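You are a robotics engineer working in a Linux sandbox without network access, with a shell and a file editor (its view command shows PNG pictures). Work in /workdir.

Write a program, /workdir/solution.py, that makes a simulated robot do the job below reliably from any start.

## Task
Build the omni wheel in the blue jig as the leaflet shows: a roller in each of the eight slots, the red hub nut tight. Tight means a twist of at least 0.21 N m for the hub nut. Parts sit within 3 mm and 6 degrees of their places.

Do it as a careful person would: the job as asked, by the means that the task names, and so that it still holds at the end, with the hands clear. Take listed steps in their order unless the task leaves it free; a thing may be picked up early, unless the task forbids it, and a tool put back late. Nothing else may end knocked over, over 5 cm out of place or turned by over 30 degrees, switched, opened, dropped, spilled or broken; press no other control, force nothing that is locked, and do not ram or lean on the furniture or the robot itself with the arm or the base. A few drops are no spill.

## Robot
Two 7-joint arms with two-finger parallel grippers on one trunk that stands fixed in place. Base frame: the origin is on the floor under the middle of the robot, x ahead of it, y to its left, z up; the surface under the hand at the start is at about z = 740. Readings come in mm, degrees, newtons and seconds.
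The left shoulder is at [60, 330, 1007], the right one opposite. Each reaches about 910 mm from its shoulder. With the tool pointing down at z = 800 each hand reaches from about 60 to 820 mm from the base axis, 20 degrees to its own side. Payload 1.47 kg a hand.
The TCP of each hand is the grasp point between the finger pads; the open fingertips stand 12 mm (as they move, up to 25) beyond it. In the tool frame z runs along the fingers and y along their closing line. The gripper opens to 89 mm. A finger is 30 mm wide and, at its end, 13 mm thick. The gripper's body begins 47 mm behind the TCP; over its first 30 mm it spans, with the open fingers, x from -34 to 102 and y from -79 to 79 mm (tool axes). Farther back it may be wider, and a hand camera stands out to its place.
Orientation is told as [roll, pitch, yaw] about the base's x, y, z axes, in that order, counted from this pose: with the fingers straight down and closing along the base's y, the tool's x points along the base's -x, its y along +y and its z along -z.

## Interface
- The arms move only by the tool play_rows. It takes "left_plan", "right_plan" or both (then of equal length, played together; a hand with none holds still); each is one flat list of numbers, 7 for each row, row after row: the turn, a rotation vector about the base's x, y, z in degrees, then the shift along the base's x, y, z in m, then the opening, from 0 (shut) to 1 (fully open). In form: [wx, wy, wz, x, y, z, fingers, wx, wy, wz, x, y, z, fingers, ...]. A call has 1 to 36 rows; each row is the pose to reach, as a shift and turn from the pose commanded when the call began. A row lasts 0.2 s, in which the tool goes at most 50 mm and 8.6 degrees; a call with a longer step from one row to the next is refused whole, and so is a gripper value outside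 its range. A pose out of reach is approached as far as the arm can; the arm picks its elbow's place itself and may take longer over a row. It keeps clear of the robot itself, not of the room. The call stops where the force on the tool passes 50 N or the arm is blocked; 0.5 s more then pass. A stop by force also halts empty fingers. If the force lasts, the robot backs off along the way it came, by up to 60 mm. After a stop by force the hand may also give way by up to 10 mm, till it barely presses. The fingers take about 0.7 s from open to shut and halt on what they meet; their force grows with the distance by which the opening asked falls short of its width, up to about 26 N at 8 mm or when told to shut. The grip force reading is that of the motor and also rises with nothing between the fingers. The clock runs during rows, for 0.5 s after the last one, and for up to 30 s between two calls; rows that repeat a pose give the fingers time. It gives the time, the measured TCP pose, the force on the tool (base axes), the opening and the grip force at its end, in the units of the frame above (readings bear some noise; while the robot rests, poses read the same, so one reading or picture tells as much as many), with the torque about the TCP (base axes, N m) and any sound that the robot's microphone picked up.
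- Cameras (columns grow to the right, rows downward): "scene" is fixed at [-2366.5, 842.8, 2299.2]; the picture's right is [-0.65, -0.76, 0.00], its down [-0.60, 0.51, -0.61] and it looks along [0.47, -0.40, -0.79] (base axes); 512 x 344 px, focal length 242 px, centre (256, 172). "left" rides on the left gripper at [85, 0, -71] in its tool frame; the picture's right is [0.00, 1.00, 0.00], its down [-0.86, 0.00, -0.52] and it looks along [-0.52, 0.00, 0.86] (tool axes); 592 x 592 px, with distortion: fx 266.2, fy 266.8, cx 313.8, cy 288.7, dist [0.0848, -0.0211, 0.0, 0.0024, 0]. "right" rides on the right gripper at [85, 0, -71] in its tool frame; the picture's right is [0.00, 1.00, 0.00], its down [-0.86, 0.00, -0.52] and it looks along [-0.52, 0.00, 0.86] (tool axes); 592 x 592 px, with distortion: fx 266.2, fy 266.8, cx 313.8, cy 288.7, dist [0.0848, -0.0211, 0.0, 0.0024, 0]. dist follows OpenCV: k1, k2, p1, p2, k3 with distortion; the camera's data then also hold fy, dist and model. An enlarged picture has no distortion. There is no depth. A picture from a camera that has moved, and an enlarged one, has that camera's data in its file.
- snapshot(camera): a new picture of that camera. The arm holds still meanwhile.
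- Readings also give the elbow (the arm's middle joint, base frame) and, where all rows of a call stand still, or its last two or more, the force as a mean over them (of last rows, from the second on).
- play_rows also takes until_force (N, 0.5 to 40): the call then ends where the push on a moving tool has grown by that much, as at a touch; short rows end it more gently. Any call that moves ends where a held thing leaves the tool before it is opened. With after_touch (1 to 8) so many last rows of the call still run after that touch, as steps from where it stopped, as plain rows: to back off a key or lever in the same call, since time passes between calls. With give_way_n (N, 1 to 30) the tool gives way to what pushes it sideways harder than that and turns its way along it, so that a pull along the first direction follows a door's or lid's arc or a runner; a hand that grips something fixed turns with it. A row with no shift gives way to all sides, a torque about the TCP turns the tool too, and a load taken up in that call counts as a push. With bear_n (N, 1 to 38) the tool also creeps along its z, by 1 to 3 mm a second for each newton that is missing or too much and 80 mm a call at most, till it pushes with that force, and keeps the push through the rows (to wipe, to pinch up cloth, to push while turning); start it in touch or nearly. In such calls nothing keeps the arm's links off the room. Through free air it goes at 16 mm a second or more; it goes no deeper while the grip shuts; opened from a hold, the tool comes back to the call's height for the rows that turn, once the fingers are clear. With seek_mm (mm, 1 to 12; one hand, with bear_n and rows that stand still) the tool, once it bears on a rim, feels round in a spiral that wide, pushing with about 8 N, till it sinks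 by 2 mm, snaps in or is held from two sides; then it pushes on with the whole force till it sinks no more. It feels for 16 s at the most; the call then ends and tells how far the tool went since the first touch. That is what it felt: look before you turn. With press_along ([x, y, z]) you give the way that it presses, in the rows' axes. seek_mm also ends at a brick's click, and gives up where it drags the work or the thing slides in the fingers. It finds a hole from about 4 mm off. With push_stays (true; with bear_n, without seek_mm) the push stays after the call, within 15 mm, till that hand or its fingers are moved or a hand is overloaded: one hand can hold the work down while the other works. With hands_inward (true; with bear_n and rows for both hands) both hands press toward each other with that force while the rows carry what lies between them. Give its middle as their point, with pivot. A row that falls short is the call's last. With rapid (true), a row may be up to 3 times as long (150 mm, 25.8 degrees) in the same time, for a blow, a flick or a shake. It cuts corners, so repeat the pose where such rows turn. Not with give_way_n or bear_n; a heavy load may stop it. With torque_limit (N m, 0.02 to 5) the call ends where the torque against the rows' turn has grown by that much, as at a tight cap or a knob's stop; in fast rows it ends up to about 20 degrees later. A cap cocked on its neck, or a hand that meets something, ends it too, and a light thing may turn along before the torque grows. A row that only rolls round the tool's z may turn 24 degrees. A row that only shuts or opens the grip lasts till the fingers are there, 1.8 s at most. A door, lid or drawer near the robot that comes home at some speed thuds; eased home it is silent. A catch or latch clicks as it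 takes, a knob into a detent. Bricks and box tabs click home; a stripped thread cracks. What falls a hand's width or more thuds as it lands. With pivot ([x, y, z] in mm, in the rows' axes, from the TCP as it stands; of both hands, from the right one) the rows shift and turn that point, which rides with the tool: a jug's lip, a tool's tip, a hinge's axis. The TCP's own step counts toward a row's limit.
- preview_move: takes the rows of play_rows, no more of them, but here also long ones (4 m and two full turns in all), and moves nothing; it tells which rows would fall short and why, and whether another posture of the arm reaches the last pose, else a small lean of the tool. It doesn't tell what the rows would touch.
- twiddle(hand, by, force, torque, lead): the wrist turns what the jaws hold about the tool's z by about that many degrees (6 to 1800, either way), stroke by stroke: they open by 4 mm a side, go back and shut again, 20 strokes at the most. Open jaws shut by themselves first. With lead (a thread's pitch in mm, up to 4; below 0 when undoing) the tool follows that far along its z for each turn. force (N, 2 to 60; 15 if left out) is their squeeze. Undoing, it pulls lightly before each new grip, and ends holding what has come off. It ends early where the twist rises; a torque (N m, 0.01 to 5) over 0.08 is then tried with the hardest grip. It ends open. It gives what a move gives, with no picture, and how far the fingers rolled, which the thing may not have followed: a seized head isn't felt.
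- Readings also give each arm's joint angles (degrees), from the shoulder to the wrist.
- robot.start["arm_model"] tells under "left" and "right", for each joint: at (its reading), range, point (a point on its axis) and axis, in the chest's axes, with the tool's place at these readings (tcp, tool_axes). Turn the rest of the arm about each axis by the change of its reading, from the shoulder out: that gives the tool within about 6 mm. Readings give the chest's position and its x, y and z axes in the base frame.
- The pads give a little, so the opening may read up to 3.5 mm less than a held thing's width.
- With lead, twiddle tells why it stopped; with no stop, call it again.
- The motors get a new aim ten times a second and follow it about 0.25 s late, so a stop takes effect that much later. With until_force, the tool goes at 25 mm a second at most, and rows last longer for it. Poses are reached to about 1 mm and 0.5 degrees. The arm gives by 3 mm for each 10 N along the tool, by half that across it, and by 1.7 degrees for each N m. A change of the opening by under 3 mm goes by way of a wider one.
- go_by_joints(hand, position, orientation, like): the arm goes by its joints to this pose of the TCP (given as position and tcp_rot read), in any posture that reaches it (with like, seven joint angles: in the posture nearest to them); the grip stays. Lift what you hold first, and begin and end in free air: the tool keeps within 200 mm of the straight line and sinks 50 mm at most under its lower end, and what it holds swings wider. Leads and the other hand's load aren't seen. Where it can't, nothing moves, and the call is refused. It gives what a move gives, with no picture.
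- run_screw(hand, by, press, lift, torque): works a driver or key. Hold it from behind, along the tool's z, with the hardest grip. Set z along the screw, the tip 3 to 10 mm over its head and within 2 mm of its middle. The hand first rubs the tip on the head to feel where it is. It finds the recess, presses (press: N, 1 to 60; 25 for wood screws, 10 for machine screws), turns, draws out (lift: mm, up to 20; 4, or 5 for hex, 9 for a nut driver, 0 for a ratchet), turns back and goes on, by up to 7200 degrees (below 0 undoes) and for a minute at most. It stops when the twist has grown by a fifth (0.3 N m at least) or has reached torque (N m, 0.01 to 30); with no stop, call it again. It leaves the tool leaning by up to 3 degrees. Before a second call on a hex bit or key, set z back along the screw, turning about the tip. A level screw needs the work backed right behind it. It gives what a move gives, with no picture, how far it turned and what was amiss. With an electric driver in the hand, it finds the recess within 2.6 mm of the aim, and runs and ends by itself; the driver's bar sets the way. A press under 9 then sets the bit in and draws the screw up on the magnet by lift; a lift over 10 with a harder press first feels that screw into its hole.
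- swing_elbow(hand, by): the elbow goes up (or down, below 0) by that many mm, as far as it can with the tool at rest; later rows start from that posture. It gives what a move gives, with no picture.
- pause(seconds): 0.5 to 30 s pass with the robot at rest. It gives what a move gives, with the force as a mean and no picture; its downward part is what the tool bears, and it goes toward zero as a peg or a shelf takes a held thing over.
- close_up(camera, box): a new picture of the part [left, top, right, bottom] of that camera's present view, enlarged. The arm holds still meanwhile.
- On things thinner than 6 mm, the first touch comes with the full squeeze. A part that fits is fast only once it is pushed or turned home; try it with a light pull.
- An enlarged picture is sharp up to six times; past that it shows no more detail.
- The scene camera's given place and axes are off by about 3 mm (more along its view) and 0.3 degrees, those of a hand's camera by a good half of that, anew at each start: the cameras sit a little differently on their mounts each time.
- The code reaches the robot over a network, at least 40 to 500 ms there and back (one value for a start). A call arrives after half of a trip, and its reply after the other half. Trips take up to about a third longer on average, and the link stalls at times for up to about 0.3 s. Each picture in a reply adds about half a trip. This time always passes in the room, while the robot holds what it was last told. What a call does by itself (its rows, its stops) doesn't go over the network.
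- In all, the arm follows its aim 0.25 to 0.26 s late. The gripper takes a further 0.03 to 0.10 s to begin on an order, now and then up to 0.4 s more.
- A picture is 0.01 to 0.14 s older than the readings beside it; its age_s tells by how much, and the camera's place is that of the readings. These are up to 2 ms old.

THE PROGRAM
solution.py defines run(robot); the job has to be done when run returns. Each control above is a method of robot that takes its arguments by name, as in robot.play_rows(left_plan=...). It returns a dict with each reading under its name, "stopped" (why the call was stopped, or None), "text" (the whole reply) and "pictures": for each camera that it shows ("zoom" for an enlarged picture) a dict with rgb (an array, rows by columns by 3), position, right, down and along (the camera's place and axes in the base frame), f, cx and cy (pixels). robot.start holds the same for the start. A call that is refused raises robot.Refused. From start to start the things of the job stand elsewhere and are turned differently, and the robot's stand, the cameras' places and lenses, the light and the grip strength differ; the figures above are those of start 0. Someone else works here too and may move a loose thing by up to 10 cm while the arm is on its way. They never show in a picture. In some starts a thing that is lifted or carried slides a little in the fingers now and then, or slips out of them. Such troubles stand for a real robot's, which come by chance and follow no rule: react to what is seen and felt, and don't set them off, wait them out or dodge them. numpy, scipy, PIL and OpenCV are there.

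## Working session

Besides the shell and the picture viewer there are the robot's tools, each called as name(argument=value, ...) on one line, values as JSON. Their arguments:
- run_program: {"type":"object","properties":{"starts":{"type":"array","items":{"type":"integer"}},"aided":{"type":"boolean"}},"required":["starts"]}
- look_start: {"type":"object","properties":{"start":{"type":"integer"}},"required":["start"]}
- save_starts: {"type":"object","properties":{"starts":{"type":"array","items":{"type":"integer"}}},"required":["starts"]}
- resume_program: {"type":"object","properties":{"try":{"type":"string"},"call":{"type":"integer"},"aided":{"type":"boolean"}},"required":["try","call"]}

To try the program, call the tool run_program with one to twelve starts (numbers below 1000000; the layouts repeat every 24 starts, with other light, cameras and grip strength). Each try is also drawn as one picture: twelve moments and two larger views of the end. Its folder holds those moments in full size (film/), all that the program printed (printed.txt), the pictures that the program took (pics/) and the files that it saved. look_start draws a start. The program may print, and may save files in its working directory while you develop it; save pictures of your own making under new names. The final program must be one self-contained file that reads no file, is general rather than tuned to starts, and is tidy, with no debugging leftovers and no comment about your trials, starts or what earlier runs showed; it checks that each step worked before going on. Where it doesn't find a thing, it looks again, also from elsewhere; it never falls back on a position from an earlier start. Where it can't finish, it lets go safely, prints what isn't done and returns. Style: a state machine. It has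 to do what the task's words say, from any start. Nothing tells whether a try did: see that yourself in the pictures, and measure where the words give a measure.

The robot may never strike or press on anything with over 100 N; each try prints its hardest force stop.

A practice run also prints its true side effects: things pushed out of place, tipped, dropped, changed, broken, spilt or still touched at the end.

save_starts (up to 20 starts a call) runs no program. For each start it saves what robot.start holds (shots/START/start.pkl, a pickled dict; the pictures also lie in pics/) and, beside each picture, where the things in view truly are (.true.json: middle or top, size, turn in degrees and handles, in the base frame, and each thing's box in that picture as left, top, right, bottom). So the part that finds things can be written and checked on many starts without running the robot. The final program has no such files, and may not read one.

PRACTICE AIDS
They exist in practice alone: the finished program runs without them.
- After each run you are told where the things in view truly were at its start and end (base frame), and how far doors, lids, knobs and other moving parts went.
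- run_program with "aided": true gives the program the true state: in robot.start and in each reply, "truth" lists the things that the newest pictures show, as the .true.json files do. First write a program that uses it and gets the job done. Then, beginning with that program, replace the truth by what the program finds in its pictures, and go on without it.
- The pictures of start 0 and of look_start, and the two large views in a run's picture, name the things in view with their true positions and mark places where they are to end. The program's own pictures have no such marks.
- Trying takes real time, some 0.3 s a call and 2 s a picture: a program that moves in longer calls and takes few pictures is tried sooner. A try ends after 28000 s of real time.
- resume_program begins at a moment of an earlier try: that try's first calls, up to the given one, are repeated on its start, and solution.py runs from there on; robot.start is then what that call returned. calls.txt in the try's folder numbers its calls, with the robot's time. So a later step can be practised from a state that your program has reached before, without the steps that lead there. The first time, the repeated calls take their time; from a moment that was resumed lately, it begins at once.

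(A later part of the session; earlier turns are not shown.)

```bash
cd /workdir; awk '/STATE SET_UPPER/{f=1} f' runs/026_start48/log.txt | grep -v '^seated' | cut -c1-240 | head -110
```

```text
STATE SET_UPPER 161
  #162 369.1 l [680.9  50.4 856.5  -0.2   0.  156.6] err [-0.   0.9 -0.9  0.2 -0.3 -0.1] F [-0.3 -0.3  0.4] T [0.0, 0.0, 0.02] w 0.1 J [34, 51, -18, 60, 15, 70]  ['stopped in row 11 (left hand): the held thing left the tool; the commanded p
TROUBLE the left arm did not get through: stopped in row 11 (left hand): the held thing left the tool; the commanded pose is now the measured one
STATE RECOVER 162
  #164 373.1 l [680.8  51.4 857.4   0.   -0.3 156.5] err [-0.8 -0.4 -0.1  0.   0.   0. ] F [0.2 0.2 0.9] T [0.03, 0.01, -0.02] w 0.1 J [34, 51, -18, 60, 15, 70]  
STATE SURVEY 164
  #165 379.2 l [ 540.  170. 1080.    0.  -10.   10.] err [-0.7  1.1  1.1  0.   0.  -0.2] F [ 0.5  0.8 -0.4] T [0.02, 0.0, 0.01] w 88.8 J [24, -2, -4, 103, -5, 70]  
leaflet [ 877.79 -101.    740.      0.      0.     18.5 ]
scan left upper plate [612.01 134.47] [616.22 133.57 745.48  -0.     0.    38.1 ] [0.28, 0.41]
scan left upper plate [ 662.79 -135.04] [ 668.63 -142.55  740.13    0.      0.     15.38] [0.09, 0.13]
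scan left lower plate [836.6 320. ] [825.54 311.13 738.96   0.     0.    39.5 ] [0.1, 0.09]
scan left upper plate [651.07  25.1 ] [665.85  15.07 741.4    0.    -0.    40.7 ] [0.12, 0.14]
scan left hub nut [720.35 333.34] [718.9  332.67 739.78  -0.     0.    10.76] [0.92]
scan right upper plate [ 664.73 -150.07] [ 667.56 -151.28  739.89   -0.      0.     35.31] [0.09, 0.12]
scan right upper plate [ 686.21 -234.06] [ 694.67 -239.08  739.36   -0.      0.     11.23] [0.08, 0.12]
scan right upper plate [ 539.71 -146.16] [ 540.14 -145.94  743.93   -0.     -0.     29.73] [0.09, 0.1]
scan right upper plate [ 549.48 -230.16] [ 554.01 -236.65  740.34   -0.      0.     24.67] [0.09, 0.12]
scan right upper plate [649.1   14.01] [669.73  32.26 739.71  -0.     0.    20.17] [0.11, 0.14]
scan right lower plate [709.65  72.61] [695.17  61.47 745.79   0.    -0.     0.54] [0.24, 0.2]
STATE SEARCH 179
  #180 411.4 r [ 501.5 -674.8 1000.     0.     0.  -128. ] err [ 1.7 -0.9 -1.2 -0.1  0.1  0.1] F [0.4 0.6 0.5] T [-0.01, 0.03, 0.03] w 89.0 J [-13, 19, -29, 89, 9, 73]  
  #181 414.6 l [704.2 103.  938.5   0.   -0.   65.8] err [-1.4  0.1 -4.4  0.  -0.2 -0. ] F [-0.7  0.1 -0.4] T [0.0, 0.01, 0.02] w 88.8 J [24, 49, -10, 50, 7, 80]  
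scan left upper plate [615.98 128.19] [615.03 133.74 744.55  -0.     0.    35.59] [0.22, 0.3]
  #184 420.0 l [705.5 105.9 928.4   0.   -0.   65.8] err [ 0.6 -0.4  1.5  0.  -0.2 -0. ] F [-0.4 -0.4 -0.3] T [-0.02, 0.0, -0.01] w 88.8 J [23, 50, -9, 49, 7, 80]  
scan left upper plate [616.14 128.21] [614.93 133.9  744.82  -0.     0.    35.5 ] [0.19, 0.3]
make_out upper plate [680.61  51.48] [(array([681.6 ,  48.91, 797.83, -14.29, -10.69,   1.45]), 0.26)]
  #188 455.4 l [634.2 190.5 928.4   0.   -0.   70.5] err [ 0.  -1.1  1.1  0.   0.5 -0.1] F [ 0.2  0.5 -0.2] T [0.02, -0.01, 0.0] w 88.8 J [23, 25, -12, 89, 6, 65]  
scan left upper plate [617.61 127.36] [615.23 132.12 746.9   -0.     0.    35.92] [0.5]
STATE INSPECT 190
  #191 460.9 l [708.1 110.9 885.2   0.   -0.   65.7] err [ 0.7 -2.3  0.3  0.   0.   0.3] F [0.  0.3 0. ] T [-0.01, 0.0, 0.01] w 88.8 J [23, 50, -8, 55, 6, 73]  
wheel left [679.66  49.84 762.88  -0.    -0.     0.11] 0.87
   dark 0.95 0.89
   dark 1.0 0.73
   dark 0.89 0.67
   dark 0.89 0.77
   dark 0.89 0.86
   dark 0.93 0.98
   dark 0.94 0.85
   dark 0.89 0.83
STATE TAKE_UPPER 192
fetch upper plate ('left', array([615.23, 132.12, 773.05,   0.  ,   0.  , 160.  ]))
  #193 469.5 l [615.2 132.1 815.1   0.    0.  160. ] err [ 1.4  1.3  0.4  0.1 -0.1 -0.2] F [0.8 0.5 0.1] T [-0.02, 0.01, 0.03] w 48.6 J [42, 36, -27, 96, 20, 52]  
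pick upper plate [615.23 132.12 740.    -0.     0.    35.92] [614.26 132.49 740.12  -0.     0.    36.03] 0.31
TROUBLE the upper plate is not where it was
STATE RECOVER 194
  #196 474.8 l [616.7 133.4 857.4   0.1  -0.1 159.8] err [ 0.1 -0.3 -0.7  0.   0.   0. ] F [-0.4 -0.2 -0.1] T [-0.01, 0.05, 0.0] w 48.6 J [42, 32, -28, 95, 17, 57]  
STATE SURVEY 196
  #197 480.7 l [ 540.  170. 1080.    0.  -10.   10.] err [-0.1  0.1  0.1 -0.2  0.   0.1] F [-0.2  0.  -0.1] T [-0.03, 0.02, 0.0] w 88.3 J [33, -2, -13, 103, -5, 70]  
leaflet [ 881.13 -113.    740.      0.      0.     20.  ]
scan left upper plate [612.02 134.44] [616.26 133.63 745.83  -0.    -0.    38.22] [0.29, 0.43]
scan left upper plate [ 662.79 -135.05] [ 669.45 -142.47  740.41   -0.     -0.     14.22] [0.08, 0.13]
scan left upper plate [836.59 321.91] [864.42 325.42 740.22   0.     0.    35.31] [0.1, 0.1]
scan left upper plate [651.07  25.08] [666.13  14.92 740.79  -0.    -0.    40.28] [0.12, 0.15]
scan left hub nut [720.62 333.45] [719.05 332.81 739.76  -0.     0.    10.71] [0.93]
scan right upper plate [ 664.74 -148.09] [ 666.48 -150.97  741.35    0.      0.     34.98] [0.08, 0.09]
scan right upper plate [ 686.22 -234.04] [ 698.54 -241.    737.97    0.      0.      0.27] [0.08, 0.09]
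scan right upper plate [ 549.48 -230.13] [ 554.16 -236.68  740.46   -0.      0.     24.91] [0.1, 0.12]
scan right upper plate [ 539.72 -146.14] [ 541.91 -144.77  739.13    0.     -0.     -0.07] [0.09, 0.11]
scan right lower plate [709.66  74.6 ] [694.2   59.48 745.05   0.    -0.     0.04] [0.23, 0.2]
scan right lower plate [647.16  14.04] [657.89  24.65 739.17   0.    -0.    30.19] [0.13, 0.13]
STATE SEARCH 211
  #212 513.2 r [ 501.5 -674.8 1000.     0.     0.  -128. ] err [ 1.8  0.3 -0.7  0.2 -0.2 -0.2] F [-0.4 -0.5  0.1] T [0.02, 0.01, -0.01] w 89.0 J [-16, 18, -24, 90, 7, 73]  
  #213 516.1 l [672.4 143.3 938.5   0.   -0.   10.5] err [-0.9 -0.2  0.7  0.  -0.1  0.2] F [ 0.8 -0.1  0.1] T [-0.01, 0.01, 0.02] w 88.3 J [28, 36, -16, 71, 10, 73]  
scan left upper plate [699.96  33.38] [697.82  35.04 739.     0.    -0.    -0.33] [0.21, 0.27]
scan left upper plate [618.91 127.94] [616.19 131.69 745.5   -0.     0.    36.05] [0.57]
STATE INSPECT 216
  #217 523.4 l [707.7 110.8 884.9   0.   -0.   65.7] err [ 0.5 -0.2  0.1  0.1  0.1 -0.2] F [ 0.5  0.  -0.1] T [0.01, 0.03, -0.01] w 88.3 J [29, 51, -21, 55, 17, 75]  
wheel left [679.75  49.98 763.08  -0.    -0.     0.08] 0.87
   dark 0.89 0.86
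   dark 0.95 0.76
   dark 0.89 0.61
   dark 0.89 0.78
   dark 0.89 0.85
   dark 0.93 0.97
   dark 0.94 0.84
   dark 0.89 0.82
STATE TAKE_UPPER 218
fetch upper plate ('left', array([616.19, 131.69, 773.05,   0.  ,   0.  , 160.  ]))
  #219 531.5 l [616.2 131.7 815.1   0.    0.  160. ] err [-1.   1.7  0.1 -0.  -0.1  0.2] F [-1.1  0.   0.9] T [0.01, -0.02, -0.04] w 48.4 J [53, 41, -42, 96, 32, 55]  
pick upper plate [616.19 131.69 740.    -0.     0.    36.05] [615.12 132.5  740.09  -0.     0.    36.34] 0.29
TROUBLE the upper plate is not where it was
STATE RECOVER 220
  #222 536.9 l [615.2 133.4 857.3   0.    0.  160.2] err [ 1.2 -0.6  0.1  0.   0.   0. ] F [-0.6 -0.3 -0.5] T [0.03, -0.01, -0.01] w 48.4 J [54, 37, -43, 94, 29, 60]  
STATE SURVEY 222
  #223 542.7 l [ 540.  170. 1080.    0.  -10.   10.] err [-0.5 -0.2 -0.2 -0.1  0.1  0.1] F [ 0.7 -0.4 -0.4] T [0.02, 0.01, 0.0] w 88.3 J [51, -2, -29, 103, -6, 70]  
leaflet [ 878.84 -107.    740.      0.      0.     19.  ]
scan left upper plate [612.01 134.43] [616.52 133.54 744.93  -0.     0.    38.09] [0.3, 0.38]
scan left upper plate [ 662.78 -133.11] [ 669.52 -142.59  738.85    0.      0.     15.3 ] [0.08, 0.13]
scan left lower plate [836.58 319.95] [825.62 311.18 739.14   0.     0.    40.42] [0.11, 0.09]
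scan left upper plate [651.06  25.07] [665.9   15.16 741.21  -0.     0.    40.48] [0.14, 0.15]
scan left hub nut [720.15 333.76] [718.99 332.81 739.67  -0.     0.    10.7 ] [0.92]
scan right lower plate [ 664.75 -150.1 ] [ 660.66 -148.47  738.97    0.      0.      9.14] [0.11, 0.1]
scan right upper plate [ 684.29 -234.1 ] [ 689.74 -233.65  739.87    0.      0.     19.25] [0.08, 0.09]
scan right upper plate [ 537.78 -146.2 ] [ 540.2  -145.45  741.13    0.      0.     29.57] [0.1, 0.11]
scan right upper plate [ 549.5  -230.19] [ 552.96 -236.59  739.95    0.      0.     24.59] [0.08, 0.12]
scan right lower plate [709.68  72.59] [695.6   61.82 745.29   0.    -0.     0.29] [0.24, 0.22]
scan right lower plate [647.17  13.98] [659.06  23.71 738.16  -0.     0.    26.08] [0.15, 0.14]
STATE SEARCH 237
  #238 575.7 r [ 501.5 -674.8 1000.     0.     0.  -128. ] err [-0.9  0.6 -1.7  0.1 -0.2  0.1] F [0.2 0.5 0.1] T [0.0, -0.04, -0.01] w 89.0 J [-15, 17, -26, 90, 8, 73]  
  #239 578.5 l [671.  143.3 938.5   0.   -0.   10.5] err [ 2.3 -0.9 -0.   0.2  0.  -0.3] F [-0.9  0.   0.5] T [-0.01, 0.02, -0.02] w 88.3 J [36, 39, -29, 70, 18, 74]  
scan left upper plate [700.02  33.38] [697.57  34.87 738.85   0.     0.    -0.29] [0.22, 0.24]
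scan left upper plate [618.97 127.93] [616.   131.81 746.1   -0.     0.    36.04] [0.56]
STATE INSPECT 242
  #243 586.9 l [707.8 111.  885.1   0.   -0.   65.7] err [-0.9  0.   0.5  0.  -0.2 -0.1] F [0.1 0.1 1. ] T [0.06, 0.02, -0.01] w 88.3 J [36, 54, -34, 56, 28, 76]  
wheel left [679.87  50.23 763.11  -0.    -0.    -0.  ] 0.87
   dark 0.95 0.88
   dark 0.95 0.71
   dark 0.89 0.7
   dark 0.84 0.74
   dark 0.89 0.87
```

```bash
cd /workdir; awk '/#264 /{f=1} f' runs/026_start57/log.txt | grep -E "^twiddle|^nut|STATE|TROUBLE" | cut -c1-60,150-260 | head -70; tail -5 runs/026_start57/log.txt | cut -c1-250; ls runs/026_start57 | grep -v '^k0' ; cat dev/dbg.py
```

```text
twiddle [680.5  49.5 828.6   0.2  -0.1 151.2] 47.1 ['chest p 1.0]]', 'fingers rolled: 720.0', 'strokes: 6']
nut [680.41  49.55 802.24   0.09   0.3   -1.18] 0.93 gap 0.1
twiddle [678.6  49.3 829.1   0.2   0.  150.3] 47.1 ['chest p 1.0]]', 'fingers rolled: 720.0', 'strokes: 6']
nut [680.44  49.54 802.35   0.07   0.33  -1.79] 0.95 gap 0.2
twiddle [679.7  49.8 830.2   0.   -0.3 149.9] 47.1 ['chest p 1.0]]', 'fingers rolled: 720.0', 'strokes: 6']
nut [680.76  49.55 802.68  -0.03   0.21  -2.31] 0.96 gap 0.6
twiddle [679.9  49.1 829.5   0.2  -0.1 149.1] 47.1 ['chest p 1.0]]', 'fingers rolled: 720.0', 'strokes: 6']
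TROUBLE the hub nut does not get tight
STATE RECOVER 274
STATE SURVEY 276
STATE INSPECT 280
STATE TIGHTEN 283
nut [680.31  49.77 802.31   0.34   0.29  27.01] 0.96 gap 0.2
twiddle [679.8  49.6 828.2   0.   -0.4 148.4] 47.1 ['chest p 1.0]]', 'fingers rolled: 720.0', 'strokes: 6']
nut [680.55  49.53 802.31   0.24   0.2   26.48] 0.94 gap 0.2
twiddle [679.4  49.3 829.4   0.   -0.6 148.4] 47.1 ['chest p 1.0]]', 'fingers rolled: 720.0', 'strokes: 6']
nut [680.44  49.51 802.33   0.2    0.22  26.2 ] 0.95 gap 0.2
twiddle [679.6  48.8 829.1   0.1   0.1 147.4] 47.1 ['chest p 1.0]]', 'fingers rolled: 720.0', 'strokes: 6']
nut [680.45  49.44 802.35   0.28   0.28  25.81] 0.96 gap 0.2
twiddle [679.   49.2 828.1   0.2   0.  147. ] 47.1 ['chest p 1.0]]', 'fingers rolled: 720.0', 'strokes: 6']
nut [680.51  49.65 802.3    0.25   0.24  25.49] 0.96 gap 0.2
twiddle [680.1  49.2 828.5  -0.1  -0.4 146.7] 47.1 ['chest p 1.0]]', 'fingers rolled: 720.0', 'strokes: 6']
nut [680.49  49.46 802.25   0.31   0.23  25.17] 0.95 gap 0.1
twiddle [680.   49.3 829.1  -0.2  -0.2 146.9] 47.1 ['chest p 1.0]]', 'fingers rolled: 720.0', 'strokes: 6']
nut [680.54  49.62 802.57   0.29   0.26  24.95] 0.95 gap 0.5
twiddle [680.4  49.6 829.7   0.9   0.  146.1] 47.1 ['chest p 1.0]]', 'fingers rolled: 720.0', 'strokes: 6']
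nut [680.36  49.41 802.46   0.29   0.27  24.71] 0.94 gap 0.3
twiddle [680.1  49.5 829.7  -0.1  -0.1 146. ] 47.1 ['chest p 1.0]]', 'fingers rolled: 720.0', 'strokes: 6']
nut [680.43  49.5  802.52   0.28   0.23  24.58] 0.96 gap 0.4
twiddle [679.5  49.5 828.6   0.2  -0.7 145.7] 47.1 ['chest p 1.0]]', 'fingers rolled: 720.0', 'strokes: 6']
TROUBLE the hub nut does not get tight
STATE RECOVER 311
STATE SURVEY 313
STATE INSPECT 317
STATE TIGHTEN 320
nut [680.75  49.47 802.85  -0.02   0.19  24.43] 0.94 gap 0.7
twiddle [678.3  50.4 829.4  -0.6   0.1 145.9] 47.1 ['chest p 1.0]]', 'fingers rolled: 720.0', 'strokes: 6']
nut [680.69  49.27 802.65  -0.01   0.1   24.07] 0.97 gap 0.5
twiddle [679.4  49.1 828.2  -0.2  -0.5 145.3] 47.1 ['chest p 1.0]]', 'fingers rolled: 720.0', 'strokes: 6']
nut [680.58  49.61 802.18   0.31   0.23  23.97] 0.96 gap 0.1
twiddle [680.   49.2 829.7   0.4   0.4 145.6] 47.1 ['chest p 1.0]]', 'fingers rolled: 720.0', 'strokes: 6']
nut [680.44  49.65 802.52   0.26   0.27  23.8 ] 0.95 gap 0.4
twiddle [679.5  49.7 828.4   0.   -0.4 145.2] 47.1 ['chest p 1.0]]', 'fingers rolled: 720.0', 'strokes: 6']
nut [680.5   49.64 802.23   0.3    0.25  23.6 ] 0.94 gap 0.1
twiddle [679.9  49.9 828.6   0.4  -0.3 144.6] 47.1 ['chest p 1.0]]', 'fingers rolled: 720.0', 'strokes: 6']
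nut [680.69  49.27 802.83  -0.06   0.11  23.4 ] 0.97 gap 0.7
twiddle [678.7  48.8 829.1   0.6  -0.3 145.5] 47.1 ['chest p 1.0]]', 'fingers rolled: 720.0', 'strokes: 6']
nut [680.67  49.19 802.67  -0.05   0.15  23.42] 0.96 gap 0.5
twiddle [680.5  49.3 829.7   0.   -0.6 145.1] 47.1 ['chest p 1.0]]', 'fingers rolled: 720.0', 'strokes: 6']
nut [680.73  49.2  802.68  -0.07   0.14  23.14] 0.97 gap 0.6
twiddle [680.2  48.9 829.    0.4  -0.7 144. ] 47.1 ['chest p 1.0]]', 'fingers rolled: 720.0', 'strokes: 6']
nut [680.37  49.57 802.39   0.26   0.25  23.03] 0.96 gap 0.3
twiddle [680.3  50.5 828.7  -0.1   0.9 145. ] 47.1 ['chest p 1.0]]', 'fingers rolled: 720.0', 'strokes: 6']
TROUBLE the hub nut does not get tight
STATE RECOVER 348
STATE SURVEY 350
STATE INSPECT 354
STATE TIGHTEN 357
nut [680.42  49.82 802.42   0.29   0.34  23.01] 0.93 gap 0.3
twiddle [680.   50.4 828.6  -0.7  -0.2 145.6] 47.1 ['chest p 1.0]]', 'fingers rolled: 720.0', 'strokes: 6']
nut [680.63  49.2  802.64   0.01   0.12  22.82] 0.95 gap 0.5
twiddle [678.8  49.5 829.    0.3   0.  144.1] 47.1 ['chest p 1.0]]', 'fingers rolled: 720.0', 'strokes: 6']
nut [680.43  49.56 802.4    0.23   0.18  22.69] 0.94 gap 0.3
twiddle [678.8  49.4 828.3  -0.1   0.2 144.2] 47.1 ['chest p 1.0]]', 'fingers rolled: 720.0', 'strokes: 6']
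nut [680.58  49.13 802.65  -0.04   0.1   22.63] 0.97 gap 0.5
twiddle [680.5  49.3 829.2   0.   -0.6 143.7] 47.1 ['chest p 1.0]]', 'fingers rolled: 720.0', 'strokes: 6']
nut [680.86  49.19 802.62   0.06   0.15  22.38] 0.98 gap 0.5
twiddle [679.8  50.1 828.9   0.2   0.5 144.1] 47.1 ['chest p 1.0]]', 'fingers rolled: 720.0', 'strokes: 6']
nut [680.63  49.52 802.45   0.21   0.25  22.45] 0.94 gap 0.3
twiddle [679.5  50.  828.9   0.    0.  144.6] 47.1 ['chest p 1.0]]', 'fingers rolled: 720.0', 'strokes: 6']
nut [680.51  49.56 802.35   0.23   0.24  19.69] 0.94 gap 0.28
  #632 5950.9 l [680.5  49.6 830.    0.   -0.  169.7] err [-0.2  0.4 -0.6  0.2 -0.1 -0.4] F [0.2 0.2 0.6] T [0.02, 0.03, -0.03] w 47.0 J [23, 51, 0, 63, 0, 65]  
twiddle [679.9  49.7 828.1   0.1   0.8  22.8] 46.7 ['chest position: [0.0, -0.1, 1007.1]', 'chest axes: [[1.0, 0.0, 0.0], [0.0, 1.0, 0.0], [0.0, 0.0, 1.0]]', 'fingers rolled: 686.0', 'strokes: 8']
nut [679.05  49.28 802.68  -0.07  -0.16  19.64] 0.96 gap 0.6
  #635 6024.6 l [679.   49.3 830.4   0.   -0.  169.6] err [ 0.9  0.9  0.  -0.2  0.  -0.2] F [ 0.  -0.4 -0.2] T [0.02, 0.02, -0.02] w 46.7 J [24, 51, 0, 63, 0, 65]  
log.txt
pics
printed.txt
s0193.pkl
s0218.pkl
solution.py

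import pickle, sys, time as _time  # DBG
_LOG = []  # DBG
def dbg(*a):  # DBG
    with open('log.txt', 'a') as f, np.printoptions(precision=2, suppress=True, linewidth=200): print(*a, file=f)  # DBG
def trace(hand, goal, error, reply, options):  # DBG
    text = [l[:200] for l in reply['text'].split('\n') if not l.startswith(('time', 'left_', 'right_', 'chest', 'left joints', 'right joints'))]  # DBG
    dbg(f"  #{CALLS[0]} {reply['time']:.1f} {hand.name[0]}", goal.round(1), 'err', error.round(1), 'F', hand.force, 'T', reply[hand.name + '_torque'], 'w', hand.width, 'J', [int(v) for v in reply[hand.name + '_joint angles'][:6]], options or '', text or '')  # DBG
CALLS = [0]  # DBG
class Counting:  # DBG
    def __init__(self, robot): self._r = robot; self.start = robot.start; self.Refused = robot.Refused  # DBG
    def __getattr__(self, name):  # DBG
        def call(**kw):  # DBG
            CALLS[0] += 1  # DBG
            out = getattr(self._r, name)(**kw)  # DBG
            for k, p in out.get('pictures', {}).items():  # DBG
                p['call'] = CALLS[0]  # DBG
            if out.get('truth'): TRUTH[:] = [out['truth']]  # DBG
            return out  # DBG
        return call  # DBG
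TRUTH = []  # DBG
KEPT = []  # DBG
def keep(view, items, tag):  # DBG
    KEPT.append((CALLS[0], tag))  # DBG
    im = view.rgb.astype(np.uint8)[..., ::-1].copy()  # DBG
    for sh, p in items:  # DBG
        e = visible_edges(view, sh, p)  # DBG
        for u in view.project(to_base(p, e[:, :3])): cv2.circle(im, tuple(int(v) for v in np.round(u * 16)), 12, (0, 255, 0), -1, cv2.LINE_AA, 4)  # DBG
    cv2.imwrite(f'k{CALLS[0]:04d}_{tag}.jpg', im)  # DBG
def stash(view, shape, place, reach, bench):  # DBG
    d = dict(view.__dict__); d['rgb'] = view.rgb.astype(np.uint8); d['blockers'] = [(getattr(s, 'width', s.name), p) for s, p in view.blockers]  # DBG
    pickle.dump((d, shape.name, place, reach, [(s.name, p) for s, p in bench.things()], TRUTH[:]), open(f's{CALLS[0]:04d}.pkl', 'wb'))  # DBG
    for t in TRUTH[0] if TRUTH else ():  # DBG
        if shape.name.split()[0] in t['name'] and 'rack' not in t['name'] and apart(t['centre'], place) < reach + 30: dbg('     truth', t['centre'], t['yaw'], t['tilt'], t['foot_top_z'])  # DBG
```

```bash
cd /workdir; for r in runs/02[2346]_*; do echo -n "$(basename $r): "; grep -E "^twiddle" $r/log.txt | sed -E "s/.*(fingers rolled: [0-9.]+)', '(strokes: [0-9]+)(.*)/\1 \2\3/; s/fingers rolled: //; s/strokes: /s/" | tr -d "']" | tr '\n' ';' | cut -c1-200; echo; done; cat dev/p4_hand.py
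```

```text
022_start14: 360.0 s3;720.0 s5;720.0 s5;394.0 s5, stopped: the twist at the wrist rose to the torque asked for;

022_start15: 360.0 s3;720.0 s5;720.0 s5;380.0 s5, stopped: the twist at the wrist rose to the torque asked for;

022_start17: 360.0 s4;720.0 s6;720.0 s6;381.0 s5, stopped: the twist at the wrist rose to the torque asked for;

022_start18: 360.0 s3;720.0 s6;720.0 s6;438.0 s5, stopped: the twist at the wrist rose to the torque asked for;

022_start20: 360.0 s4;720.0 s6;720.0 s6;386.0 s5, stopped: the twist at the wrist rose to the torque asked for;

022_start22: 360.0 s3;720.0 s5;720.0 s5;395.0 s5, stopped: the twist at the wrist rose to the torque asked for;

023_start24: 360.0 s4;720.0 s6;720.0 s6;371.0 s5, stopped: the twist at the wrist rose to the torque asked for;

023_start25: 360.0 s3;720.0 s5;720.0 s5;551.0 s7, stopped: it turns too hard, or the strokes slip, at about 0.30 N m;577.0 s8, stopped: the twist at the wrist rose to the torque asked for;

023_start26: 360.0 s4;720.0 s5;720.0 s5;391.0 s5, stopped: the twist at the wrist rose to the torque asked for;

023_start27: 360.0 s3;720.0 s5;720.0 s5;371.0 s5, stopped: the twist at the wrist rose to the torque asked for;

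023_start28: 360.0 s4;720.0 s5;720.0 s5;395.0 s5, stopped: the twist at the wrist rose to the torque asked for;

023_start29: 360.0 s3;720.0 s6;720.0 s6;385.0 s5, stopped: the twist at the wrist rose to the torque asked for;

023_start30: 360.0 s3;720.0 s6;720.0 s6;385.0 s5, stopped: the twist at the wrist rose to the torque asked for;

023_start31: 360.0 s4;720.0 s6;720.0 s6;385.0 s5, stopped: the twist at the wrist rose to the torque asked for;

023_start32: 360.0 s3;720.0 s6;720.0 s6;385.0 s5, stopped: the twist at the wrist rose to the torque asked for;

023_start33: 360.0 s4;720.0 s6;720.0 s6;387.0 s5, stopped: the twist at the wrist rose to the torque asked for;

023_start34: 360.0 s3;720.0 s5;720.0 s5;381.0 s5, stopped: the twist at the wrist rose to the torque asked for;

023_start35: 360.0 s4;720.0 s6;720.0 s5;395.0 s5, stopped: the twist at the wrist rose to the torque asked for;

024_start36: 360.0 s4;720.0 s6;720.0 s6;385.0 s5, stopped: the twist at the wrist rose to the torque asked for;

024_start37: 360.0 s3;720.0 s5;720.0 s5;385.0 s6, stopped: the twist at the wrist rose to the torque asked for;

024_start38: 360.0 s3;720.0 s5;720.0 s6;385.0 s5, stopped: the twist at the wrist rose to the torque asked for;

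024_start39: 360.0 s4;720.0 s6;720.0 s6;385.0 s5, stopped: the twist at the wrist rose to the torque asked for;

024_start40: 360.0 s4;720.0 s6;720.0 s6;401.0 s5, stopped: the twist at the wrist rose to the torque asked for;

024_start41: 360.0 s4;720.0 s6;720.0 s6;633.0 s6, stopped: the twist at the wrist rose to the torque asked for;

024_start42: 360.0 s3;720.0 s5;720.0 s5;395.0 s5, stopped: the twist at the wrist rose to the torque asked for;

024_start43: 360.0 s4;720.0 s6;720.0 s6;395.0 s5, stopped: the twist at the wrist rose to the torque asked for;

024_start44: 360.0 s4;720.0 s5;720.0 s6;375.0 s5, stopped: the twist at the wrist rose to the torque asked for;

024_start45: 360.0 s3;720.0 s6;720.0 s6;385.0 s5, stopped: the twist at the wrist rose to the torque asked for;

024_start46: 360.0 s3;720.0 s5;720.0 s5;389.0 s5, stopped: the twist at the wrist rose to the torque asked for;

024_start47: 360.0 s3;720.0 s6;720.0 s6;401.0 s5, stopped: the twist at the wrist rose to the torque asked for;

026_start48: 360.0 s4;720.0 s6;720.0 s6;375.0 s5, stopped: the twist at the wrist rose to the torque asked for;

026_start49: 360.0 s3;720.0 s6;720.0 s6;385.0 s5, stopped: the twist at the wrist rose to the torque asked for;

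026_start50: 360.0 s4;720.0 s5;720.0 s5;395.0 s5, stopped: the twist at the wrist rose to the torque asked for;

026_start51: 360.0 s3;720.0 s5;720.0 s5;611.0 s7, stopped: the twist at the wrist rose to the torque asked for;

026_start52: 360.0 s4;720.0 s6;720.0 s5;371.0 s5, stopped: the twist at the wrist rose to the torque asked for;

026_start53: 360.0 s3;720.0 s6;720.0 s6;385.0 s5, stopped: the twist at the wrist rose to the torque asked for;

026_start54: 360.0 s4;720.0 s5;720.0 s5;395.0 s5, stopped: the twist at the wrist rose to the torque asked for;

026_start55: 360.0 s3;720.0 s5;720.0 s5;605.0 s7, stopped: the twist at the wrist rose to the torque asked for;

026_start56: 360.0 s3;720.0 s6;720.0 s6;390.0 s5, stopped: it turns too hard, or the strokes slip, at about 0.31 N m;234.0 s4, stopped: the twist at the wrist rose to the torque asked for;

026_start57: 360.0 s4;720.0 s5;720.0 s5;720.0 s7;720.0 s6;720.0 s6;720.0 s6;720.0 s6;720.0 s6;720.0 s6;720.0 s6;720.0 s6;720.0 s6;720.0 s6;720.0 s6;720.0 s6;720.0 s6;720.0 s6;720.0 s6;720.0 s6;720.0 s6;720.0 s6;72

026_start58: 360.0 s3;720.0 s6;720.0 s6;365.0 s5, stopped: the twist at the wrist rose to the torque asked for;

026_start59: 360.0 s3;720.0 s5;720.0 s5;371.0 s5, stopped: the twist at the wrist rose to the torque asked for;


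# ---------------------------------------------------------------- the arms

class Trouble(Exception):
    """A step did not work; the job takes stock and tries again."""


class Room:
    """What the hands must keep clear of: the leaflet, and the tops of the things on the bench."""
    UNKNOWN_TOP, MARGIN = TABLE + 50.0, 12.0

    def __init__(self):
        self.leaflet = None
        self.tops = self.padded_tops = np.full(BenchMap.GRID.shape[:2], TABLE + JIG_TOP + STUD_TOP - FOOT)

    def set_tops(self, tops):
        self.tops, self.padded_tops = tops, maximum_filter(tops, 11)

    def highest(self, centre, radius):
        window = BenchMap.window(centre, radius)
        near = np.linalg.norm(BenchMap.GRID[window][..., :2] - centre[:2], axis=-1) <= radius
        return self.tops[window][near].max(initial=self.UNKNOWN_TOP)

    def meets_leaflet(self, points, margin):
        if self.leaflet is None:
            return points[..., 0] > 860 + 0.3 * (points[..., 2] - TABLE) - margin
        x, y, z = np.moveaxis(to_local(self.leaflet, points), -1, 0)
        slope = np.arctan2(LEAFLET_TOP, LEAFLET_DEPTH / 2)
        return ((x * np.sin(slope) - z * np.cos(slope) > -margin)
                & (np.abs(y) < LEAFLET_HALF + 20 + margin) & (z < LEAFLET_TOP + margin))

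    def hidden_by_leaflet(self, eye, point):
        return self.leaflet is not None and self.meets_leaflet(np.linspace(eye, point[:3], 80), 0.0).any()

    def near_leaflet(self, p, width, margin):
        tips = lattice([-15, 15], [-width / 2 - 13, width / 2 + 13], [-finger_length(width)])
        return self.meets_leaflet(to_base(p, np.vstack([tips, BODY_POINTS])), margin).any()

    def lets(self, p, width, margin):
        """Whether a hand in this pose keeps a margin from the leaflet, and its body over all other things."""
        body = to_base(p, BODY_POINTS)
        over_things = np.all(body[:, 2] > self.padded_tops[BenchMap.cells(body)] + 4)
        return over_things and not self.near_leaflet(p, width, margin)

    def intrusion(self, p, width):
        """How deep the fingers would reach into the table or into things; below 0 if they are clear."""
        points = to_base(p, finger_points(width))
        return np.max(self.tops[BenchMap.cells(points)] - points[:, 2])


class Load:
    """A part in the fingers, which grip it at a width; hold is its pose in the hand's frame."""

    def __init__(self, shape, hold, width):
        self.shape, self.hold, self.width = shape, hold, width

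    def bottom(self, hand_pose):
        return self.shape.bottom(compose(hand_pose, self.hold))

    def underside(self, hand_pose):
        """The height at which the load or the fingers would meet the table."""
        return min(self.bottom(hand_pose), to_base(hand_pose, finger_points(self.width))[:, 2].min() - 0.5)

    def level_pitch(self):
        """The pitch of the hand at which the load stands upright."""
        x, y, z = self.shape.axis(self.hold)
        if abs(y) > 0.8:
            return 0.0
        return wrap(np.degrees(np.arctan2(z, x)), 180.0) if self.shape is ROLLER else -np.degrees(np.arctan2(x, z))


class Hand:
    """One arm with its gripper and camera. Yaws count on through whole turns of the wrist."""
    OPEN = 89.0
    SPAN, WRIST_ASIDE, WRIST_BACK = 648.8, 76.0, 246.8
    CLEAR_HEIGHT = TABLE + 92.0
    POSTURE = [20.0, 0.0, 0.0, 100.0, 0.0, 70.0, -150.0]

    def __init__(self, robot, name, room):
        self.robot, self.name, self.room = robot, name, room
        self.side = 1 if name == "left" else -1
        self.shoulder = np.add(robot.start["arm_model"][name]["point"][0], robot.start["chest position"])
        self.lens = robot.start["pictures"][name]
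        self.mount, self.white, self.jig, self.load = np.zeros(6), None, None, None
        self.read(robot.start)
        self.rebase()
        self.opening = min(self.OPEN, self.width + 0.5)
        self.eye = to_local(self.pose, self.lens["position"])
        self.eye_axes = axes_of(self.pose).T @ np.c_[self.lens["right"], self.lens["down"], self.lens["along"]]

    # ---- readings

    def read(self, reply):
        self.reply = reply
        self.width = reply[self.name + "_width"]
        self.force = np.array(reply[self.name + "_contact_force"])
        p = pose(*reply[self.name + "_position"], *reply[self.name + "_tcp_rot"])
        twist = reply[self.name + "_joint angles"][6] + 180
        p[5] += 360 * round((self.bearing(p) + self.side * twist - p[5]) / 360)
        self.pose = p

    def rebase(self):
        """Takes the measured pose as the one last commanded."""
        self.aim, self.doubt = self.pose.copy(), 0.25

    # ---- reach

    def bearing(self, p):
        return np.degrees(np.arctan2(p[1] - self.shoulder[1], p[0] - self.shoulder[0]))

    def twist(self, p):
        """How far the wrist is from the end of its turn, from 0 to 360."""
        return (self.side * (p[5] - self.bearing(p))) % 360

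    def wound(self, p):
        return np.r_[p[:5], self.bearing(p) + self.side * self.twist(p)]

    def slack(self, p):
        """How much farther the arm could stretch in this pose."""
        x, y, z = to_local(p, self.shoulder)
        return self.SPAN - np.hypot(np.hypot(x, y) - self.WRIST_ASIDE, z - self.WRIST_BACK)

    def can_take(self, p, width, slack=6.0, margin=Room.MARGIN):
        return self.slack(p) > slack and 20 < self.twist(p) < 340 and self.room.lets(p, width, margin)

    # ---- moving

    def play(self, poses, **options):
        """Plays rows through the poses. Returns why the call was stopped, or None."""
        rows, start = [], axes_of(self.aim).T
        for p in poses:
            turn = Rotation.from_matrix(axes_of(p) @ start).as_rotvec(degrees=True)
            rows += [*turn, *(p[:3] - self.aim[:3]) / 1000, self.opening / self.OPEN]
        reply = self.robot.play_rows(**{self.name + "_plan": [float(v) for v in rows]}, **options)
        self.doubt += (0.006 * np.abs(poses[-1] - self.aim).max()) ** 2
        self.read(reply)
        error = self.pose - poses[-1]
        error[3:] = wrap(error[3:])
        trace(self, poses[-1], error, reply, options)  # DBG
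        if reply["stopped"] or "bear_n" in options or np.abs(error).max() > 3.5:
            self.rebase()
        else:
            trust = self.doubt / (self.doubt + 0.12)
            self.aim, self.doubt = poses[-1] + trust * error, self.doubt * (1 - trust) + 0.005
        return reply["stopped"]

    def follow(self, path, pace=36.0):
        """Runs along a path of poses in free air, easing in and out."""
        steps = np.abs(np.diff(path, axis=0))
        cost = np.maximum(np.linalg.norm(steps[:, :3], axis=1) / pace, steps[:, 3:].sum(axis=1) / 8.0)
        marks = np.r_[0, np.cumsum(cost + 1e-6)]
        legs = int(np.ceil(max(marks[-1] / 30, steps[:, 3:].sum() / 170, 1)))
        turned = np.r_[0, np.cumsum(cost / 30 + steps[:, 3:].sum(axis=1) / 170 + 1e-6)]
        while np.diff(np.interp(np.linspace(0, turned[-1], legs + 1), turned, marks)).max() > 30:
            legs += 1
        ends = np.interp(np.linspace(0, turned[-1], legs + 1), turned, marks)
        for begin, end in zip(ends, ends[1:]):
            speeds = np.r_[0.5, np.ones(max(0, int(np.ceil(end - begin - 1.35)))), 0.6, 0.25, 0, 0]
            at = begin + (end - begin) * np.cumsum(speeds) / speeds.sum()
            poses = np.array([np.interp(at, marks, column) for column in path.T]).T
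            stopped = self.play(poses)
            if stopped or np.abs(self.pose - poses[-1]).max() > 6:
                raise Trouble(f"the {self.name} arm did not get through: {stopped or 'it fell short'}")

    def near(self, p):
        """The same pose, with its yaw counted like the wrist's present one."""
        return np.r_[p[:5], self.aim[5] + wrap(p[5] - self.aim[5])]

    def move(self, goal, pace=36.0):
        self.follow(np.array([self.aim, self.near(goal)]), pace)

    def feel(self, goal, force=4.0, pace=2.5):
        """Moves slowly and stops at a touch. Returns whether something was touched."""
        goal = self.near(goal)
        span = max(np.linalg.norm(goal[:3] - self.aim[:3]) / pace, np.abs(goal[3:] - self.aim[3:]).sum() / 5)
        rows = np.linspace(self.aim, goal, min(33, int(span)) + 2)[1:]
        return bool(self.play(np.r_[rows, rows[-1:]], until_force=force))

    def seek(self, force):
        """Bears down on a rim and feels round it for the hole."""
        self.play(np.array([self.aim] * 3), bear_n=force, seek_mm=3.0, press_along=[0.0, 0.0, -1.0])

    def lift_needed(self, p):
        """How far the hand must rise from a pose to pass over what is below; a load is carried low."""
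        tips = to_base(p, finger_points(18.0))
        if self.load is None:
            return max(self.CLEAR_HEIGHT, self.room.highest(p, 60.0) + 10) - tips[:, 2].min()
        part = compose(p, self.load.hold)
        return 7.0 + max(self.room.highest(to_base(p, [0, 0, -25]), 28.0) - tips[:, 2].min(),
                         self.room.highest(part, self.load.shape.radius + 6) - self.load.bottom(p))

    def travel(self, goal):
        """Goes up, over everything on the bench and down to the goal, round the leaflet."""
        goal = self.wound(goal)
        if apart(self.aim, goal) < 12 and np.abs(goal[3:] - self.aim[3:]).max() < 12:
            return self.follow(np.array([self.aim, goal]))
        way = self.over_things(np.linspace(self.aim, goal, 60))
        inward = -np.array([heading(self.bearing(p)) for p in way])
        radii = np.array([apart(p, self.shoulder) for p in way])
        way[:, :3] -= np.maximum(0, np.linspace(*np.minimum(radii[[0, -1]], 560), 60) - radii)[:, None] * inward
        back = np.zeros(len(way))
        for k in range(1, len(way) - 1):
            while back[k] < 200 and not self.passes(way[k] + pose(*back[k] * inward[k])):
                back[k] += 3
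        ramp = np.minimum(1, np.minimum(np.arange(60), np.arange(60)[::-1]) / 5)
        way[:, :3] += np.maximum(back, uniform_filter1d(maximum_filter1d(back, 9), 7) * ramp)[:, None] * inward
        self.follow(np.vstack([self.aim, self.over_things(way), goal]), 30.0 if self.load else 36.0)

    def over_things(self, way):
        """A way that is raised where need be, with ramps before and after."""
        heights = way[:, 2] + [self.lift_needed(p) for p in way]
        distances = np.linalg.norm(way[:, None, :2] - way[None, :, :2], axis=-1)
        ramps = np.max(heights - 0.7 * np.maximum(distances - 10, 0), axis=1)
        return np.c_[way[:, :2], np.maximum(way[:, 2], ramps), way[:, 3:]]

    def passes(self, p):
        return self.slack(p) > 4 and not self.room.near_leaflet(p, max(self.width, self.opening), 8.0)

    def take_posture(self, p):
        """Goes, high over the bench, to a pose with the elbow up and the wrist unwound."""
        try:
            self.read(self.robot.go_by_joints(hand=self.name, position=[float(v) for v in p[:3]],
                                              orientation=[float(wrap(v)) for v in p[3:]], like=self.POSTURE))
            self.rebase()
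        except self.robot.Refused:
            self.travel(p)

    def set_opening(self, width):
        self.opening = float(np.clip(width, 0, self.OPEN))
        self.play(np.array([self.aim] * 3))

    def rise(self, height):
        self.move(raised(self.aim, height), 20.0)

    def parking_place(self, twist):
        place = pose(*(self.shoulder + 560 * heading(38.0 * self.side))[:2], 1000.0)
        return place + pose(yaw=self.bearing(place) + self.side * twist)

    def park(self):
        place = self.parking_place(np.clip(self.twist(self.pose), 90, 270))
        self.settle()
        if apart(self.pose, place) > 20:
            self.travel(place)
            self.settle()

    def settle(self):
        """If the arm has left its usual posture, it draws back from the leaflet and takes that posture again."""
        swing, _, roll, _, wrist, bend = self.reply[self.name + "_joint angles"][:6]
        if -45 < swing < 95 and abs(roll) < 75 and abs(wrist) < 100 and bend > -20:
            return
        try:
            if self.pose[0] > 560 or self.pose[2] < TABLE + 220:
                self.travel(pose(*(self.shoulder + 460 * heading(self.bearing(self.aim)))[:2], 1020.0, *self.aim[3:]))
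        except Trouble:
            if self.pose[2] < TABLE + 170:
                raise
        self.take_posture(self.parking_place(180.0))

    # ---- gripping

    def holds(self):
        return self.load is not None and -5.5 < self.width - self.load.width < 2.5

    def grips_something(self):
        return self.load is not None and self.width > 1.0

    def take(self, load, grasp, height):
        """Goes down to a grasp pose, slowly from a height, and shuts the fingers on a part."""
        part = compose(grasp, load.hold)
        slope = axes_of(part)[:, 2] if load.shape in (LOWER, UPPER) else np.array([0.0, 0.0, 1.0])
        self.move(grasp + pose(*height * slope), 12.0)
        if self.feel(grasp, 5.0, 4.0) and self.pose[2] > grasp[2] + 2.5:
            raise Trouble(f"the fingers met something on the way to the {load.shape.name}")
        if 0.7 < self.pose[2] - grasp[2] < 2.5:
            self.feel(grasp, 5.0, 4.0)
        self.load, load.hold, opening = load, compose(inverse(self.pose), part), self.opening
        self.set_opening(0)
        if not self.holds():
            self.load = None
            self.set_opening(opening)
            raise Trouble(f"the fingers did not close on the {load.shape.name}")

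    def release(self, gap):
        """Opens the fingers by a gap on each side of the load."""
        self.set_opening(self.load.width + 2 * gap)
        self.load = None

    def measure_load(self, picture=None):
        """Finds in a picture how the load sits in the fingers, where it may have slid."""
        shape, hold = self.load.shape, self.load.hold
        if not self.holds():
            raise Trouble(f"the {shape.name} has left the fingers")
        top = to_base(compose(self.pose, hold), [0, 0, shape.top])
        view = self.view_from(pose(), picture or self.close_up(top, shape.radius + 12))
        spread = [1.5, 0.4, 1.5, 1.0, 2.0, 1.0] if shape is ROLLER else [2.0, 0.6, 2.0, 2.0, 2.0, 2.0]
        found, quality = fit(view, shape, hold, spread, reaches=(2.5, 1.6, 1.0, 0.6))
        if quality < 0.75:
            tips = pose(z=5 - finger_length(self.load.width))
            spins = [pose()] if shape is ROLLER else turned(pose(), np.arange(-0.5, 0.5, 1 / 9) * shape.period)
            swung = [compose(compose(tips + pose(pitch=angle), hold - tips), spin)
                     for angle in np.arange(-18.0, 19.0, 3.0) for spin in spins]
            slides = lattice(np.arange(-10, 10.1, 1.0), [0], np.arange(-26 if shape is LOWER else -12, 6.1, 1.0))
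            slid = fit(view, shape, search(view, shape, swung, slides, blur=0.7), spread)
            dbg('slid?', round(quality, 2), slid)  # DBG
            found, quality = max((found, quality), slid, key=lambda f: f[1])
        dbg('load', shape.name, hold, '->', found, round(quality, 2))  # DBG
        keep(view, [(shape, found)], 'load')  # DBG
        if quality < 0.4:
            raise Trouble(f"the {shape.name} cannot be made out in the fingers")
        self.load.hold = found

    # ---- looking

    def view_from(self, p, picture):
        """A picture as seen with the hand in a pose; the arm's readings place it better than its own data."""
        axes = axes_of(p) @ self.eye_axes
        return View(picture, to_base(p, self.eye), axes, self.mount, [(Fingers(self.width), p)], self.white)

    def view_of(self, picture):
        view = self.view_from(self.pose.copy(), picture)
        if self.load is not None:
            view.blockers.append((self.load.shape, compose(self.pose, self.load.hold)))
        return view

    def snapshot(self):
        return self.view_of(self.robot.snapshot(camera=self.name)["pictures"][self.name])

    def close_up(self, point, half):
        """An enlarged picture that covers a ball around a point."""
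        wide = self.view_from(pose(), self.lens)
        local = to_local(self.pose, point[:3])
        ring = wide.project(local + half * np.r_[wide.axes.T[:2], -wide.axes.T[:2]])
        size = wide.rgb.shape[0]
        edge = int(np.clip(np.ptp(ring, axis=0).max(), size / 6, size))
        left, top = np.clip(ring.mean(axis=0) - edge / 2, 0, size - edge).astype(int)
        box = [int(left), int(top), int(left + edge), int(top + edge)]
        return self.robot.close_up(camera=self.name, box=box)["pictures"]["zoom"]

    def look(self, point, half):
        return self.view_of(self.close_up(point, half))

    def viewpoints(self, point, distance, slants=(6.0, 28.0)):
        """Poses from which the camera sees a point: for each yaw, the one that leans least."""
        found = []
        outward = self.bearing(point)
        for twist, slant in itertools.product(np.arange(30.0, 331.0, 30.0), slants):
            for lean in (0.0, 8.0, 16.0, 24.0, 32.0):
                axes = (Rotation.from_rotvec(-lean * heading(outward + 90), degrees=True).as_matrix()
                        @ axes_of(pose(yaw=outward + self.side * twist)))
                sight = np.array([np.sin(np.radians(slant)), 0, -np.cos(np.radians(slant))])
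                p = pose_of(point[:3] - axes @ (self.eye + distance * sight), axes)
                if p[2] > TABLE + 100 and self.can_take(p, self.opening, 10.0):
                    found.append(self.wound(p))
                    break
        return found

    def effort(self, p):
        """A rough measure of how long the way to a pose is."""
        way = self.wound(p) - self.aim
        return np.linalg.norm(way[:3]) / 36 + np.abs(way[3:]).sum() / 8

    def bother(self, p):
        """The effort to reach a pose, and the more the nearer the wrist is to the end of its turn."""
        return self.effort(p) + abs(self.twist(p) - 180) / 7

    def best_viewpoint(self, point, distance):
        """The pose from which the camera sees a point from as nearly above as the arm allows, or None."""
        def slant(p):
            eye = to_base(p, self.eye)
            return np.degrees(np.arctan2(apart(eye, point), eye[2] - point[2]))

        options = self.viewpoints(point, distance) or self.viewpoints(point, distance + 90, (6.0, 28.0, 36.0))
        return min(options, key=lambda p: slant(p) + 0.7 * self.effort(p), default=None)
```

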